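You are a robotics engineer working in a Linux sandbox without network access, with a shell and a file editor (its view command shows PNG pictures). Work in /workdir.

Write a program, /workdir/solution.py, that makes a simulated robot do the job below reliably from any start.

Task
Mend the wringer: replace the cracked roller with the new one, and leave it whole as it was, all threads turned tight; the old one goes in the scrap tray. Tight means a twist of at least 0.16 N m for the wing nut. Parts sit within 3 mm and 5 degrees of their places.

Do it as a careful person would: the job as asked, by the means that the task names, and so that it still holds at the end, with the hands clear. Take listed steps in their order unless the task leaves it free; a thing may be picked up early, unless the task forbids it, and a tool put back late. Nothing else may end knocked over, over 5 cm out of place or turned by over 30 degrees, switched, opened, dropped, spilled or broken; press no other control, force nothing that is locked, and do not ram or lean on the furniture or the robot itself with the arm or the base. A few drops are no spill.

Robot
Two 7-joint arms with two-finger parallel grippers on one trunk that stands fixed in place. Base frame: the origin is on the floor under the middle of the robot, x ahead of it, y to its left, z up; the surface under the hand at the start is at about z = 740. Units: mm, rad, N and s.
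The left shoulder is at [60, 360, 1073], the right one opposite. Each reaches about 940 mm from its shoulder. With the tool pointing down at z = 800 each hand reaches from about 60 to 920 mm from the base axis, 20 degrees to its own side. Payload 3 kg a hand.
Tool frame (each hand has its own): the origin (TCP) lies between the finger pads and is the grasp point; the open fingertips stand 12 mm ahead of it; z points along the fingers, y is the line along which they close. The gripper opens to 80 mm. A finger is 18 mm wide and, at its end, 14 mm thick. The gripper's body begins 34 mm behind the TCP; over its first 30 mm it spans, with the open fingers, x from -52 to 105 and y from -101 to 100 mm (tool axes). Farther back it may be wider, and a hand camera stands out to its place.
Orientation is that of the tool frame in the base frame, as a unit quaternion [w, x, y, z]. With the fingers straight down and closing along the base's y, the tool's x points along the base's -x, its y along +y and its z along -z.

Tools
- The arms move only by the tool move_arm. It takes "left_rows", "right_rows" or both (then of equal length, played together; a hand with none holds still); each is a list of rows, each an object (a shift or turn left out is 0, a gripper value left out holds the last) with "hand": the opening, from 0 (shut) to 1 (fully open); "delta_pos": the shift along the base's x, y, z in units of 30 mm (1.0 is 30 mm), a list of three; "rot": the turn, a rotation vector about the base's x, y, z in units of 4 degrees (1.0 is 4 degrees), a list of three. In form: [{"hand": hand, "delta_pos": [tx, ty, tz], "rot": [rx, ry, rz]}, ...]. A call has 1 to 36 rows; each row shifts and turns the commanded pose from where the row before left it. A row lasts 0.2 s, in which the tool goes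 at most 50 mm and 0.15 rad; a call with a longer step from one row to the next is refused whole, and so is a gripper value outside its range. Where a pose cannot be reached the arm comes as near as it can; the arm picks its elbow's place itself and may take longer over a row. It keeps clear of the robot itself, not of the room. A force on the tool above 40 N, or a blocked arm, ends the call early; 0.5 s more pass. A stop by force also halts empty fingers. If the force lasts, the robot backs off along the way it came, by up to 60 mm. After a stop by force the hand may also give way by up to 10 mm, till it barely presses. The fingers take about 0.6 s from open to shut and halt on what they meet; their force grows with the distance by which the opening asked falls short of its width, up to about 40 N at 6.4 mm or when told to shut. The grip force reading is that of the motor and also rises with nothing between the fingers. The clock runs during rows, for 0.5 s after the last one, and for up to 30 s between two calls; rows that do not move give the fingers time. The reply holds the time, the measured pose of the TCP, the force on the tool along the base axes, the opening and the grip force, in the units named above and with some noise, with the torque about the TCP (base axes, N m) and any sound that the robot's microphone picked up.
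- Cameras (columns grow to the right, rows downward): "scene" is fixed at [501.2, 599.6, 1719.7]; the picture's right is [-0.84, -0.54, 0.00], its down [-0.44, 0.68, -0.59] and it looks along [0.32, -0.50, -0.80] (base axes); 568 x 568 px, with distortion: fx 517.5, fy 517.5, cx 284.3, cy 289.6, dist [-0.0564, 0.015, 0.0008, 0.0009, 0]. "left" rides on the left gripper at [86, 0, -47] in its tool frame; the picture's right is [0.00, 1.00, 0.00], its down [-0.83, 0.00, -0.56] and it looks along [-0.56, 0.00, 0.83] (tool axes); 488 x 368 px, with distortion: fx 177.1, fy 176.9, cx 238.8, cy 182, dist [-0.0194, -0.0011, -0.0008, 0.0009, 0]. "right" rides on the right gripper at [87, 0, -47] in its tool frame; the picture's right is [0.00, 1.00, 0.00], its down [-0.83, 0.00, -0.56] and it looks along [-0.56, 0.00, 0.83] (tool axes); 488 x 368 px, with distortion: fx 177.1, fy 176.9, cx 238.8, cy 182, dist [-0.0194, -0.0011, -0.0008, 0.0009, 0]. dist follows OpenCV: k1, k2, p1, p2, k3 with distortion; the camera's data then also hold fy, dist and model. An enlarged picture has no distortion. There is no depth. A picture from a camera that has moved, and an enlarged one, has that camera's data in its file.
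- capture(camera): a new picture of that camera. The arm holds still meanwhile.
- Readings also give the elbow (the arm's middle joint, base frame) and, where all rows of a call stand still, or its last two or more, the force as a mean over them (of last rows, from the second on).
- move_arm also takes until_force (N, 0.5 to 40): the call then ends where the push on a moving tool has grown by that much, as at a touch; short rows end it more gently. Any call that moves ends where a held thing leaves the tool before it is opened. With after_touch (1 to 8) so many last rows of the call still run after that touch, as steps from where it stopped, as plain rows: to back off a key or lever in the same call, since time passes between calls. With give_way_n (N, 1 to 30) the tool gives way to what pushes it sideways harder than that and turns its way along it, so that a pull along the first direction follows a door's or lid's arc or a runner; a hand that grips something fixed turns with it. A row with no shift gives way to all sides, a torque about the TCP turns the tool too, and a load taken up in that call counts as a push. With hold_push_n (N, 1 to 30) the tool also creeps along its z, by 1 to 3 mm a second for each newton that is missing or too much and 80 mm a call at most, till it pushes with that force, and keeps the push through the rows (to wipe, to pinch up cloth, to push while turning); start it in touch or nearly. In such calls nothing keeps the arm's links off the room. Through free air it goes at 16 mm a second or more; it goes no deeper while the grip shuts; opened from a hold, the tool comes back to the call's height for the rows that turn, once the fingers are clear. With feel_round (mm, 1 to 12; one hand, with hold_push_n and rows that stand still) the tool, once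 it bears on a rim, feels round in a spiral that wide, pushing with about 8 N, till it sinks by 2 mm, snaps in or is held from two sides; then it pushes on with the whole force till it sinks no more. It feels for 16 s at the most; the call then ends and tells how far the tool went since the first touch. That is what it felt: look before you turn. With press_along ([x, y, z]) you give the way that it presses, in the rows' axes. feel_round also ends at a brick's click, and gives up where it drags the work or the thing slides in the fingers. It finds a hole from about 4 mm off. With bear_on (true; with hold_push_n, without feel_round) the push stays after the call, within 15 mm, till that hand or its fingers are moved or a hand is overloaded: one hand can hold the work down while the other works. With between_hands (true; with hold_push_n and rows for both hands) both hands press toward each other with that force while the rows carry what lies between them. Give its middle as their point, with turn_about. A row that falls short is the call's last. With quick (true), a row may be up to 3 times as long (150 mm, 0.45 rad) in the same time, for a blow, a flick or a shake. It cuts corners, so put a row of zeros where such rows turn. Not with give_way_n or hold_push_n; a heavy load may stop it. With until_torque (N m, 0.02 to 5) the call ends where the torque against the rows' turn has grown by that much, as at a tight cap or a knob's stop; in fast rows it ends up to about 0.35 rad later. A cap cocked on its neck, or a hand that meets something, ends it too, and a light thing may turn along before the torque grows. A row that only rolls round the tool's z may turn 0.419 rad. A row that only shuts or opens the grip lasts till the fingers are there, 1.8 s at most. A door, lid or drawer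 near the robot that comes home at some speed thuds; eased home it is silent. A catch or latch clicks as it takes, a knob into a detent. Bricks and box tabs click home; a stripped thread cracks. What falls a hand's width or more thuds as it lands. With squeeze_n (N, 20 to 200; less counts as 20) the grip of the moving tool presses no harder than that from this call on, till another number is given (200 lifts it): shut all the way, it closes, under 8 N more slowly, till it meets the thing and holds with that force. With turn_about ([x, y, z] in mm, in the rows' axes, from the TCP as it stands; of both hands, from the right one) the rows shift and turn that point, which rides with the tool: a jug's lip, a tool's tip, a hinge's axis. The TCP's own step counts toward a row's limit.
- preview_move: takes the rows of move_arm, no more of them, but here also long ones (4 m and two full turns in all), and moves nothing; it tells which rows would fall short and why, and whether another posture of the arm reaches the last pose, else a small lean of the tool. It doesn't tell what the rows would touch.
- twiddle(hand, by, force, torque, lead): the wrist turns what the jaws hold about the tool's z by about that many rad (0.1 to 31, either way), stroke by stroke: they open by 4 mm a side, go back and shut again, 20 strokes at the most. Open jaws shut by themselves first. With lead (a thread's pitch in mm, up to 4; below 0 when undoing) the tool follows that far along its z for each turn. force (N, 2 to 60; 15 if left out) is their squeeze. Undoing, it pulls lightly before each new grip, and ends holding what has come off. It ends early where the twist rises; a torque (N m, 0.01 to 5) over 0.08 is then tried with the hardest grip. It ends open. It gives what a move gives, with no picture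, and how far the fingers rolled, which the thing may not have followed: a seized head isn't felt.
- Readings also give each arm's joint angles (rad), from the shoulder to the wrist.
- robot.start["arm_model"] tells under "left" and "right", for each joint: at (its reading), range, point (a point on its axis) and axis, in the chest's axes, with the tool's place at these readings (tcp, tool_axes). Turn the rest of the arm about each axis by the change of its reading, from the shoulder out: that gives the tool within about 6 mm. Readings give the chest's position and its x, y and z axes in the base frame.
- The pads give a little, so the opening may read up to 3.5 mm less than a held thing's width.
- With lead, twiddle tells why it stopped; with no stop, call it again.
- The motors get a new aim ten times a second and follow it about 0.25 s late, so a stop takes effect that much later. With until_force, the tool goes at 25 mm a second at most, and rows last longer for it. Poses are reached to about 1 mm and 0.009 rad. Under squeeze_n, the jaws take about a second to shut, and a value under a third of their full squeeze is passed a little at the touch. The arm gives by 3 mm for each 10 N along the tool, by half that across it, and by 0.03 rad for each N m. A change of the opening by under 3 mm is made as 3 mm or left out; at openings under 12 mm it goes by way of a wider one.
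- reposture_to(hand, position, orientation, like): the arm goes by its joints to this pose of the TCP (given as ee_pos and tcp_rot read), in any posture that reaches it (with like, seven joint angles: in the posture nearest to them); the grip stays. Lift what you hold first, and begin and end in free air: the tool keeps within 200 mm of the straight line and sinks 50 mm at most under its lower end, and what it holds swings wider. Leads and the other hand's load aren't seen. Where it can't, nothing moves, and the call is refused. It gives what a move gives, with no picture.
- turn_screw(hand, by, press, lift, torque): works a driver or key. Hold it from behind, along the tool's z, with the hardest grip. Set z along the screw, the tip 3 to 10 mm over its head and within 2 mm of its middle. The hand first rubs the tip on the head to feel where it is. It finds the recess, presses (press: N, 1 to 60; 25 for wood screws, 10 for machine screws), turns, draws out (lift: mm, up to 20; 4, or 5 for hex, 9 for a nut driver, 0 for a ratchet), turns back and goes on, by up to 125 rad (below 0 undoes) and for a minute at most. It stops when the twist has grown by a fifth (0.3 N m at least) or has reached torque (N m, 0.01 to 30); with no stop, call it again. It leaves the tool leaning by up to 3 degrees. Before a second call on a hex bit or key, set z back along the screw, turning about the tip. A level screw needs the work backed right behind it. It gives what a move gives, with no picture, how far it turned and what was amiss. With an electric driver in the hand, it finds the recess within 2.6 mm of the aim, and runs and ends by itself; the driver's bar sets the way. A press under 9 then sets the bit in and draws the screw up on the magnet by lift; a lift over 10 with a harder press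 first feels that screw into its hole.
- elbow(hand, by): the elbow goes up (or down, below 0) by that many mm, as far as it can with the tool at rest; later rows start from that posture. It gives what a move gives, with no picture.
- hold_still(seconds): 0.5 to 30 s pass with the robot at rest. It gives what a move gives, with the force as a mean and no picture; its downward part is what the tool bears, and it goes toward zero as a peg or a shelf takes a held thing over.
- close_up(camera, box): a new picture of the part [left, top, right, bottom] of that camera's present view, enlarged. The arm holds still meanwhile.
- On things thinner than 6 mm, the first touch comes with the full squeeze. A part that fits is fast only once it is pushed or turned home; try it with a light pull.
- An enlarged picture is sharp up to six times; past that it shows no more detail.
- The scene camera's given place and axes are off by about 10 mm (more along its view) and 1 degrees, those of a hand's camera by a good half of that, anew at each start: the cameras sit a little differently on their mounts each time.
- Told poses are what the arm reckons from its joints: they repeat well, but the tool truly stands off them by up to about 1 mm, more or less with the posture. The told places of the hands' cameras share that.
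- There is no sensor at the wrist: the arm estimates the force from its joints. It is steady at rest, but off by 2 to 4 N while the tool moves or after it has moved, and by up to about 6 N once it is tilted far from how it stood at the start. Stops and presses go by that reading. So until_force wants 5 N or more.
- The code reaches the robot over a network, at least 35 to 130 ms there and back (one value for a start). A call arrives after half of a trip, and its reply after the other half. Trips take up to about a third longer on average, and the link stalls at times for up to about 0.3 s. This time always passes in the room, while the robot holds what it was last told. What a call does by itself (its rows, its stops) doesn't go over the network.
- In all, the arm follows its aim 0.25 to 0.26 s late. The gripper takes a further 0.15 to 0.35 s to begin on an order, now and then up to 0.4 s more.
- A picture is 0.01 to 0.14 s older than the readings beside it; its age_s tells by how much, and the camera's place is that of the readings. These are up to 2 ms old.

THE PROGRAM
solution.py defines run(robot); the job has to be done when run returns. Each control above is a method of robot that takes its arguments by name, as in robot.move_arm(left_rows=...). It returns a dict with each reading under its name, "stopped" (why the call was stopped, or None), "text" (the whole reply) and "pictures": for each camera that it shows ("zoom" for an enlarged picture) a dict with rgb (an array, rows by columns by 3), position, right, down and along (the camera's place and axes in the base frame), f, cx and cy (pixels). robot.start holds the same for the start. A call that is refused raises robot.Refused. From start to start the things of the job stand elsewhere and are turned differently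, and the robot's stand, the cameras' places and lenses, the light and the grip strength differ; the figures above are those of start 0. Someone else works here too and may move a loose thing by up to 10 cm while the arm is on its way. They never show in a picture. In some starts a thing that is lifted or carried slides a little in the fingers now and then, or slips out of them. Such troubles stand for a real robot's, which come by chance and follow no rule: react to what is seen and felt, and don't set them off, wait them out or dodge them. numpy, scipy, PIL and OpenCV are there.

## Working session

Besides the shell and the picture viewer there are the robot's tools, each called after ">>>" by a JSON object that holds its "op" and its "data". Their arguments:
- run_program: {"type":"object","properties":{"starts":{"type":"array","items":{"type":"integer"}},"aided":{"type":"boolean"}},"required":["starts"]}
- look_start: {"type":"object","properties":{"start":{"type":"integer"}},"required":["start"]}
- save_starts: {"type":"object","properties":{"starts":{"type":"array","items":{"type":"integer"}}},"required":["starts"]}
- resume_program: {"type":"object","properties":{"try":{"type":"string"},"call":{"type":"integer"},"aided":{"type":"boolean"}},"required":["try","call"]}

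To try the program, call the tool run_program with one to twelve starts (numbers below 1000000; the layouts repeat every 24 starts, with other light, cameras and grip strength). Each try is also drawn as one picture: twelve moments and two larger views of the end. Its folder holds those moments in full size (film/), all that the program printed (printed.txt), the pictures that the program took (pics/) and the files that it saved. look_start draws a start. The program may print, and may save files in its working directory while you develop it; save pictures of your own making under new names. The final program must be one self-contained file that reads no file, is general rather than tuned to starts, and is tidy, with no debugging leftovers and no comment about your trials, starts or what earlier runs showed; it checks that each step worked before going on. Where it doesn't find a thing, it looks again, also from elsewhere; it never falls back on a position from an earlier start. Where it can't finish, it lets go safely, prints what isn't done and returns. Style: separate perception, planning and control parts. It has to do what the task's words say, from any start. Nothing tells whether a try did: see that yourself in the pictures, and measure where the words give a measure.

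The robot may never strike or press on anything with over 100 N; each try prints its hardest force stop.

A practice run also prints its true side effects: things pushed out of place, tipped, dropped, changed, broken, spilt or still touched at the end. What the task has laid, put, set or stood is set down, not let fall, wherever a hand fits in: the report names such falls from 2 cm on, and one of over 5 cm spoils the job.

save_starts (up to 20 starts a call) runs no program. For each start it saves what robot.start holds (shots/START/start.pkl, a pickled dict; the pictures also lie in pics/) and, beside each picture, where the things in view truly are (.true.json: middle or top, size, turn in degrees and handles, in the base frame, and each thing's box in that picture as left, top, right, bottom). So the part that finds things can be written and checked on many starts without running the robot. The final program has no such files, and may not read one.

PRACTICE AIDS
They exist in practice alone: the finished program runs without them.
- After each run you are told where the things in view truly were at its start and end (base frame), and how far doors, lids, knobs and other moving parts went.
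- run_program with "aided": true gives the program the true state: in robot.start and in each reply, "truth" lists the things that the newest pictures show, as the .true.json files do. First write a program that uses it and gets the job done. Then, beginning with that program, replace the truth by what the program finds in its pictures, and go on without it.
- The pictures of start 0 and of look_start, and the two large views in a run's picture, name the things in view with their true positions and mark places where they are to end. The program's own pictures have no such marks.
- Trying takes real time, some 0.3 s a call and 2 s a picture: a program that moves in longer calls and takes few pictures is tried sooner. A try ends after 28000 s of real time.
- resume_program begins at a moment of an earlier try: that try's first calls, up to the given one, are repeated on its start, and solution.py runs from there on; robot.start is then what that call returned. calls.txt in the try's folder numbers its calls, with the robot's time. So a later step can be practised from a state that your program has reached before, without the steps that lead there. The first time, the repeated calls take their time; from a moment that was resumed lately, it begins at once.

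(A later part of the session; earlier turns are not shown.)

>>> {"op": "run_program", "data": {"starts": [269,270,271,272,273,274,275,276,277,278,279,280]}}

```text
start 269: the program ran to its end; ended at 1054 s after 575 calls; force stops 0; side effects: none; picture: runs/076_start269/film.png
truly, at the start (base frame, mm): new roller middle [820.0, 344.0, 770.0], turned -23.0 degrees; bearing yoke middle [720.0, 50.0, 875.0], turned -90.0 degrees; pressure bar middle [720.0, 50.0, 906.0], turned -90.0 degrees; wing nut middle [720.0, 184.0, 926.0], turned -90.0 degrees; wing nut middle [720.0, -84.0, 926.0], turned -90.0 degrees; cracked roller middle [720.0, 50.0, 844.0], turned -90.0 degrees; scrap top [781.0, -323.0, 744.0], turned 6.0 degrees
truly, at the end (base frame, mm): new roller middle [720.0, 50.0, 844.0], turned -90.0 degrees; bearing yoke middle [720.0, 50.0, 875.0], turned -90.0 degrees; pressure bar middle [721.0, 50.0, 906.0], turned -90.0 degrees; wing nut middle [720.0, 184.0, 926.0], turned -172.0 degrees; wing nut middle [720.0, -84.0, 926.0], turned -15.0 degrees; cracked roller middle [781.0, -319.0, 766.0], turned -173.0 degrees; scrap top [782.0, -323.0, 744.0], turned 6.0 degrees; scrap tray middle [782.0, -323.0, 752.0], turned 6.0 degrees
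truly, parts that move: wringer crank turns from 0 (shut) to 360 (open) degrees: 0 at the start, 0 to 0.1 on the way, 0.1 at the end
Setback (screw on the left wing nut): the fingers missed the left wing nut.
The wringer is mended.

start 270: the program ran to its end; ended at 1076 s after 560 calls; force stops 0; side effects: none; picture: runs/076_start270/film.png
truly, at the start (base frame, mm): new roller middle [737.0, 338.0, 770.0], turned 8.0 degrees; bearing yoke middle [770.0, 50.0, 875.0], turned -90.0 degrees; pressure bar middle [770.0, 50.0, 906.0], turned -90.0 degrees; wing nut middle [770.0, 184.0, 926.0], turned -90.0 degrees; wing nut middle [770.0, -84.0, 926.0], turned -90.0 degrees; cracked roller middle [770.0, 50.0, 844.0], turned -90.0 degrees; scrap top [815.0, -291.0, 744.0], turned -5.0 degrees
truly, at the end (base frame, mm): new roller middle [769.0, 51.0, 844.0], turned -90.0 degrees; bearing yoke middle [770.0, 50.0, 874.0], turned -90.0 degrees; pressure bar middle [770.0, 49.0, 905.0], turned -90.0 degrees; wing nut middle [770.0, 184.0, 925.0], turned 135.0 degrees; wing nut middle [770.0, -84.0, 926.0], turned -42.0 degrees; cracked roller middle [813.0, -292.0, 766.0], turned -5.0 degrees; scrap top [815.0, -291.0, 744.0], turned -5.0 degrees; scrap tray middle [815.0, -291.0, 752.0], turned -5.0 degrees
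truly, parts that move: wringer crank turns from 0 (shut) to 360 (open) degrees: 0 at the start, -0.1 to 0.8 on the way, 0.8 at the end
The wringer is mended.

start 271: the program ran to its end; ended at 1072 s after 575 calls; force stops 0; side effects: none; picture: runs/076_start271/film.png
truly, at the start (base frame, mm): new roller middle [635.0, 178.0, 762.0], turned 161.0 degrees; bearing yoke middle [720.0, -50.0, 875.0], turned -90.0 degrees; pressure bar middle [720.0, -50.0, 906.0], turned -90.0 degrees; wing nut middle [720.0, 84.0, 926.0], turned -90.0 degrees; wing nut middle [720.0, -184.0, 926.0], turned -90.0 degrees; cracked roller middle [720.0, -50.0, 844.0], turned -90.0 degrees; scrap top [833.0, -382.0, 744.0], turned 14.0 degrees
truly, at the end (base frame, mm): new roller middle [719.0, -50.0, 844.0], turned 90.0 degrees; bearing yoke middle [720.0, -49.0, 875.0], turned -90.0 degrees; pressure bar middle [720.0, -49.0, 906.0], turned -90.0 degrees; wing nut middle [720.0, 84.0, 926.0], turned 25.0 degrees; wing nut middle [720.0, -184.0, 926.0], turned -43.0 degrees; cracked roller middle [835.0, -381.0, 766.0], turned -167.0 degrees; scrap top [833.0, -382.0, 744.0], turned 14.0 degrees; scrap tray middle [833.0, -382.0, 752.0], turned 14.0 degrees
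truly, parts that move: wringer crank turns from 0 (shut) to 360 (open) degrees: 0 at the start, -0.1 to 0 on the way, -0.1 at the end
Setback (fit the bearing yoke): the fingers met something beside the bearing yoke.
The wringer is mended.

start 272: the program ran to its end; ended at 1010 s after 552 calls; force stops 0; side effects: none; picture: runs/076_start272/film.png
truly, at the start (base frame, mm): new roller middle [838.0, 200.0, 762.0], turned 1.0 degrees; bearing yoke middle [720.0, 0.0, 875.0], turned -90.0 degrees; pressure bar middle [720.0, 0.0, 906.0], turned -90.0 degrees; wing nut middle [720.0, 134.0, 926.0], turned -90.0 degrees; wing nut middle [720.0, -134.0, 926.0], turned -90.0 degrees; cracked roller middle [720.0, 0.0, 844.0], turned -90.0 degrees; scrap top [689.0, -325.0, 744.0], turned 11.0 degrees; wringer crank middle [720.0, -18.0, 797.0], turned to 0.0 degrees (shut 0.0, open 360.0)
truly, at the end (base frame, mm): new roller middle [719.0, 0.0, 844.0], turned 90.0 degrees; bearing yoke middle [721.0, 0.0, 875.0], turned -90.0 degrees; pressure bar middle [719.0, 0.0, 906.0], turned -90.0 degrees; wing nut middle [720.0, 134.0, 926.0], turned 12.0 degrees; wing nut middle [720.0, -134.0, 926.0], turned 8.0 degrees; cracked roller middle [687.0, -324.0, 766.0], turned -170.0 degrees; scrap top [689.0, -325.0, 744.0], turned 11.0 degrees; scrap tray middle [689.0, -325.0, 752.0], turned 11.0 degrees
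truly, parts that move: wringer crank turns from 0 (shut) to 360 (open) degrees: 0 at the start, -0.3 to 0 on the way, -0.3 at the end
The wringer is mended.

start 273: the program ran to its end; ended at 1143 s after 591 calls; force stops 0; side effects: none; picture: runs/076_start273/film.png
truly, at the start (base frame, mm): new roller middle [711.0, 282.0, 770.0], turned 21.0 degrees; bearing yoke middle [720.0, -50.0, 875.0], turned -90.0 degrees; pressure bar middle [720.0, -50.0, 906.0], turned -90.0 degrees; wing nut middle [720.0, 84.0, 926.0], turned -90.0 degrees; wing nut middle [720.0, -184.0, 926.0], turned -90.0 degrees; cracked roller middle [720.0, -50.0, 844.0], turned -90.0 degrees; scrap top [837.0, -385.0, 744.0], turned -1.0 degrees
truly, at the end (base frame, mm): new roller middle [719.0, -50.0, 844.0], turned -90.0 degrees; bearing yoke middle [721.0, -50.0, 875.0], turned -90.0 degrees; pressure bar middle [720.0, -50.0, 906.0], turned -90.0 degrees; wing nut middle [720.0, 84.0, 926.0], turned 30.0 degrees; wing nut middle [720.0, -184.0, 926.0], turned -14.0 degrees; cracked roller middle [838.0, -384.0, 766.0], turned -1.0 degrees; scrap top [838.0, -385.0, 744.0], turned -1.0 degrees; scrap tray middle [838.0, -385.0, 752.0], turned -1.0 degrees
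truly, parts that move: wringer crank turns from 0 (shut) to 360 (open) degrees: 0 at the start, 0 to 0.4 on the way, 0.3 at the end
Setback (fit the bearing yoke): the bearing yoke slipped out of the fingers.
The wringer is mended.

start 274: the program ran to its end; ended at 1015 s after 555 calls; force stops 0; side effects: none; picture: runs/076_start274/film.png
truly, at the start (base frame, mm): new roller middle [696.0, 404.0, 762.0], turned 78.0 degrees; bearing yoke middle [770.0, 50.0, 875.0], turned -90.0 degrees; pressure bar middle [770.0, 50.0, 906.0], turned -90.0 degrees; wing nut middle [770.0, 184.0, 926.0], turned -90.0 degrees; wing nut middle [770.0, -84.0, 926.0], turned -90.0 degrees; cracked roller middle [770.0, 50.0, 844.0], turned -90.0 degrees; scrap top [820.0, -282.0, 744.0], turned -25.0 degrees; wringer crank middle [770.0, 32.0, 797.0], turned to 0.0 degrees (shut 0.0, open 360.0)
truly, at the end (base frame, mm): new roller middle [771.0, 49.0, 844.0], turned 90.0 degrees; bearing yoke middle [770.0, 49.0, 875.0], turned -90.0 degrees; pressure bar middle [771.0, 49.0, 906.0], turned -90.0 degrees; wing nut middle [770.0, 184.0, 926.0], turned 61.0 degrees; wing nut middle [770.0, -84.0, 926.0], turned -16.0 degrees; cracked roller middle [819.0, -282.0, 766.0], turned -25.0 degrees; scrap top [820.0, -282.0, 744.0], turned -25.0 degrees; scrap tray middle [820.0, -282.0, 752.0], turned -25.0 degrees
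truly, parts that move: wringer crank turns from 0 (shut) to 360 (open) degrees: 0 at the start, 0 to 0.2 on the way, 0.2 at the end
The wringer is mended.

start 275: the program ran to its end; ended at 1085 s after 555 calls; force stops 0; side effects: none; picture: runs/076_start275/film.png
truly, at the start (base frame, mm): new roller middle [627.0, 331.0, 762.0], turned 107.0 degrees; bearing yoke middle [720.0, 0.0, 875.0], turned -90.0 degrees; pressure bar middle [720.0, 0.0, 906.0], turned -90.0 degrees; wing nut middle [720.0, 134.0, 926.0], turned -90.0 degrees; wing nut middle [720.0, -134.0, 926.0], turned -90.0 degrees; cracked roller middle [720.0, 0.0, 844.0], turned -90.0 degrees; scrap top [706.0, -369.0, 744.0], turned -2.0 degrees
truly, at the end (base frame, mm): new roller middle [721.0, -1.0, 844.0], turned 90.0 degrees; bearing yoke middle [719.0, -1.0, 875.0], turned -90.0 degrees; pressure bar middle [720.0, 0.0, 906.0], turned -90.0 degrees; wing nut middle [720.0, 134.0, 926.0], turned 34.0 degrees; wing nut middle [720.0, -134.0, 926.0], turned -18.0 degrees; cracked roller middle [705.0, -370.0, 766.0], turned 178.0 degrees; scrap top [706.0, -369.0, 744.0], turned -2.0 degrees; scrap tray middle [706.0, -369.0, 752.0], turned -2.0 degrees
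truly, parts that move: wringer crank turns from 0 (shut) to 360 (open) degrees: 0 at the start, 0 to 0 on the way, 0 at the end
The wringer is mended.

start 276: the program ran to its end; ended at 1105 s after 563 calls; force stops 0; side effects: none; picture: runs/076_start276/film.png
truly, at the start (base frame, mm): new roller middle [850.0, 290.0, 770.0], turned -81.0 degrees; bearing yoke middle [770.0, 50.0, 875.0], turned -90.0 degrees; pressure bar middle [770.0, 50.0, 906.0], turned -90.0 degrees; wing nut middle [770.0, 184.0, 926.0], turned -90.0 degrees; wing nut middle [770.0, -84.0, 926.0], turned -90.0 degrees; cracked roller middle [770.0, 50.0, 844.0], turned -90.0 degrees; scrap top [853.0, -316.0, 744.0], turned -5.0 degrees; wringer crank middle [770.0, 32.0, 797.0], turned to 0.0 degrees (shut 0.0, open 360.0)
truly, at the end (base frame, mm): new roller middle [770.0, 50.0, 844.0], turned 90.0 degrees; bearing yoke middle [770.0, 50.0, 875.0], turned -90.0 degrees; pressure bar middle [770.0, 50.0, 906.0], turned -90.0 degrees; wing nut middle [770.0, 184.0, 926.0], turned 39.0 degrees; wing nut middle [770.0, -84.0, 926.0], turned -16.0 degrees; cracked roller middle [844.0, -315.0, 766.0], turned -5.0 degrees; scrap top [853.0, -316.0, 744.0], turned -5.0 degrees
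truly, parts that move: wringer crank turns from 0 (shut) to 360 (open) degrees: 0 at the start, 0 to 0 on the way, -0 at the end
Setback (screw on the left wing nut): the thread of the left wing nut did not catch.
The wringer is mended.

start 277: the program ran to its end; ended at 1077 s after 555 calls; force stops 0; side effects: none; picture: runs/076_start277/film.png
truly, at the start (base frame, mm): new roller middle [639.0, 444.0, 767.0], turned 134.0 degrees; bearing yoke middle [720.0, 100.0, 875.0], turned -90.0 degrees; pressure bar middle [720.0, 100.0, 906.0], turned -90.0 degrees; wing nut middle [720.0, 234.0, 926.0], turned -90.0 degrees; wing nut middle [720.0, -34.0, 926.0], turned -90.0 degrees; cracked roller middle [720.0, 100.0, 844.0], turned -90.0 degrees; scrap top [736.0, -223.0, 744.0], turned -14.0 degrees
truly, at the end (base frame, mm): new roller middle [720.0, 100.0, 844.0], turned 90.0 degrees; bearing yoke middle [720.0, 99.0, 875.0], turned -90.0 degrees; pressure bar middle [720.0, 100.0, 906.0], turned -90.0 degrees; wing nut middle [720.0, 234.0, 926.0], turned 18.0 degrees; wing nut middle [720.0, -34.0, 926.0], turned 169.0 degrees; cracked roller middle [737.0, -224.0, 766.0], turned 166.0 degrees; scrap top [736.0, -223.0, 744.0], turned -14.0 degrees; scrap tray middle [736.0, -223.0, 752.0], turned -14.0 degrees
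truly, parts that move: wringer crank turns from 0 (shut) to 360 (open) degrees: 0 at the start, -0.4 to 0 on the way, -0.4 at the end
The wringer is mended.

start 278: the program ran to its end; ended at 1024 s after 555 calls; force stops 0; side effects: none; picture: runs/076_start278/film.png
truly, at the start (base frame, mm): new roller middle [638.0, 41.0, 762.0], turned 97.0 degrees; bearing yoke middle [720.0, -100.0, 875.0], turned -90.0 degrees; pressure bar middle [720.0, -100.0, 906.0], turned -90.0 degrees; wing nut middle [720.0, 34.0, 926.0], turned -90.0 degrees; wing nut middle [720.0, -234.0, 926.0], turned -90.0 degrees; cracked roller middle [720.0, -100.0, 844.0], turned -90.0 degrees; scrap top [688.0, -405.0, 744.0], turned -16.0 degrees; scrap tray middle [688.0, -405.0, 752.0], turned -16.0 degrees; wringer crank middle [720.0, -118.0, 797.0], turned to 0.0 degrees (shut 0.0, open 360.0)
truly, at the end (base frame, mm): new roller middle [721.0, -101.0, 844.0], turned 90.0 degrees; bearing yoke middle [720.0, -99.0, 874.0], turned -90.0 degrees; pressure bar middle [720.0, -100.0, 905.0], turned -90.0 degrees; wing nut middle [720.0, 34.0, 926.0], turned -4.0 degrees; wing nut middle [720.0, -234.0, 926.0], turned 67.0 degrees; cracked roller middle [687.0, -403.0, 766.0], turned 164.0 degrees; scrap top [688.0, -405.0, 744.0], turned -16.0 degrees; scrap tray middle [688.0, -405.0, 752.0], turned -16.0 degrees; wringer crank middle [720.0, -118.0, 797.0], turned to 0.0 degrees (shut 0.0, open 360.0)
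truly, parts that move: wringer crank turns from 0 (shut) to 360 (open) degrees: 0 at the start, 0 to 0 on the way, 0 at the end
The wringer is mended.

start 279: the program ran to its end; ended at 1050 s after 569 calls; force stops 0; side effects: none; picture: runs/076_start279/film.png
truly, at the start (base frame, mm): new roller middle [629.0, 483.0, 762.0], turned 73.0 degrees; bearing yoke middle [720.0, 50.0, 875.0], turned -90.0 degrees; pressure bar middle [720.0, 50.0, 906.0], turned -90.0 degrees; wing nut middle [720.0, 184.0, 926.0], turned -90.0 degrees; wing nut middle [720.0, -84.0, 926.0], turned -90.0 degrees; cracked roller middle [720.0, 50.0, 844.0], turned -90.0 degrees; scrap top [841.0, -309.0, 744.0], turned -17.0 degrees; wringer crank middle [720.0, 32.0, 797.0], turned to 0.0 degrees (shut 0.0, open 360.0)
truly, at the end (base frame, mm): new roller middle [721.0, 50.0, 844.0], turned 90.0 degrees; bearing yoke middle [720.0, 49.0, 875.0], turned -90.0 degrees; pressure bar middle [719.0, 50.0, 906.0], turned -90.0 degrees; wing nut middle [720.0, 184.0, 926.0], turned 38.0 degrees; wing nut middle [720.0, -84.0, 926.0], turned 6.0 degrees; cracked roller middle [840.0, -310.0, 766.0], turned -16.0 degrees; scrap top [841.0, -309.0, 744.0], turned -17.0 degrees
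truly, parts that move: wringer crank turns from 0 (shut) to 360 (open) degrees: 0 at the start, -0.3 to 0 on the way, -0.2 at the end
Setback (take off the right wing nut): the right wing nut slipped out of the fingers.
The wringer is mended.

start 280: the program ran to its end; ended at 1032 s after 551 calls; force stops 0; side effects: none; picture: runs/076_start280/film.png
truly, at the start (base frame, mm): new roller middle [725.0, 363.0, 769.0], turned 81.0 degrees; bearing yoke middle [720.0, -50.0, 875.0], turned -90.0 degrees; pressure bar middle [720.0, -50.0, 906.0], turned -90.0 degrees; wing nut middle [720.0, 84.0, 926.0], turned -90.0 degrees; wing nut middle [720.0, -184.0, 926.0], turned -90.0 degrees; cracked roller middle [720.0, -50.0, 844.0], turned -90.0 degrees; scrap top [771.0, -373.0, 744.0], turned 24.0 degrees
truly, at the end (base frame, mm): new roller middle [721.0, -49.0, 844.0], turned -90.0 degrees; bearing yoke middle [720.0, -50.0, 874.0], turned -90.0 degrees; pressure bar middle [719.0, -50.0, 905.0], turned -90.0 degrees; wing nut middle [720.0, 84.0, 926.0], turned 38.0 degrees; wing nut middle [720.0, -184.0, 926.0], turned 3.0 degrees; cracked roller middle [771.0, -371.0, 766.0], turned -156.0 degrees; scrap top [771.0, -373.0, 744.0], turned 24.0 degrees; scrap tray middle [771.0, -373.0, 752.0], turned 24.0 degrees
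truly, parts that move: wringer crank turns from 0 (shut) to 360 (open) degrees: 0 at the start, -0.1 to 0 on the way, 0 at the end
The wringer is mended.
```

View /workdir/runs/076_start279/film.png

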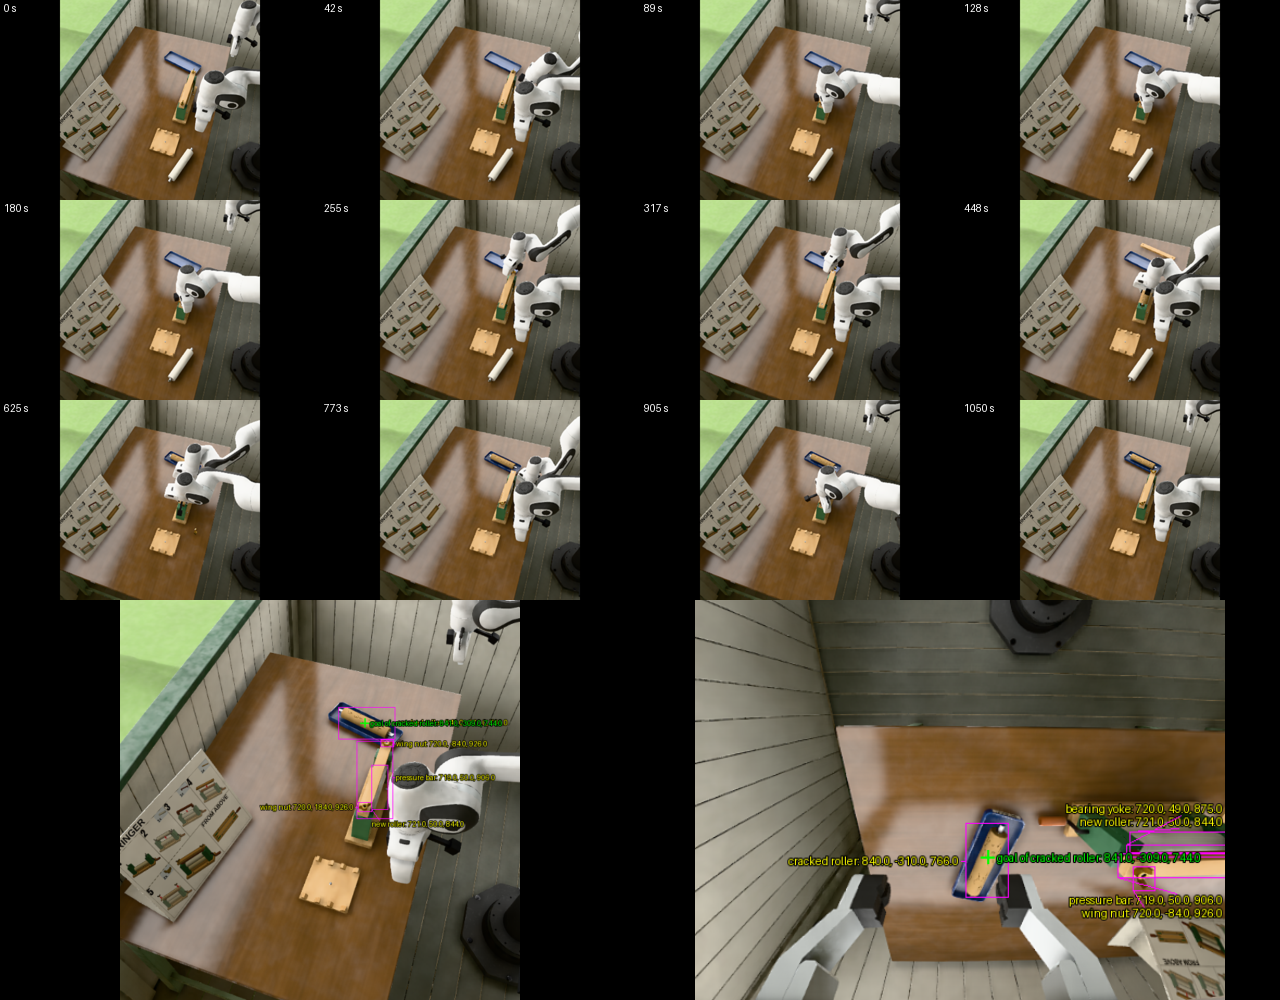

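```bash
cd /workdir; cmp solution.py runs/076_start280/solution.py && echo "same as tested"; grep -nE '^(import|from) ' solution.py; grep -nE 'pickle|truth|harness|[^._a-z]open\(' solution.py; grep -n 'print(' solution.py; tail -4 solution.py; cat runs/076_start*/printed.txt | sort | uniq -c
```

```text
same as tested
6:import contextlib
7:import functools
8:import itertools
9:from dataclasses import dataclass
11:import cv2
12:import numpy as np
13:from scipy.ndimage import binary_fill_holes, distance_transform_edt
14:from scipy.spatial.transform import Rotation
1484:    def open(self, opening):
1554:                print(f"Stopped: {failure}. Not done: {'; '.join(name for name, *_ in steps[index:])}.")
1556:        print("The wringer is mended.")
1568:                print(f"Setback ({name}): {setback}.")
1582:                print(f"Setback (backing off): {setback}.")
1592:                print(f"The {arm.name} hand could not withdraw: {trouble}.")


def run(robot):
    Job(robot).run()
      1 Setback (fit the bearing yoke): the bearing yoke slipped out of the fingers.
      1 Setback (fit the bearing yoke): the fingers met something beside the bearing yoke.
      1 Setback (screw on the left wing nut): the fingers missed the left wing nut.
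      1 Setback (screw on the left wing nut): the thread of the left wing nut did not catch.
      1 Setback (take off the right wing nut): the right wing nut slipped out of the fingers.
     12 The wringer is mended.
```

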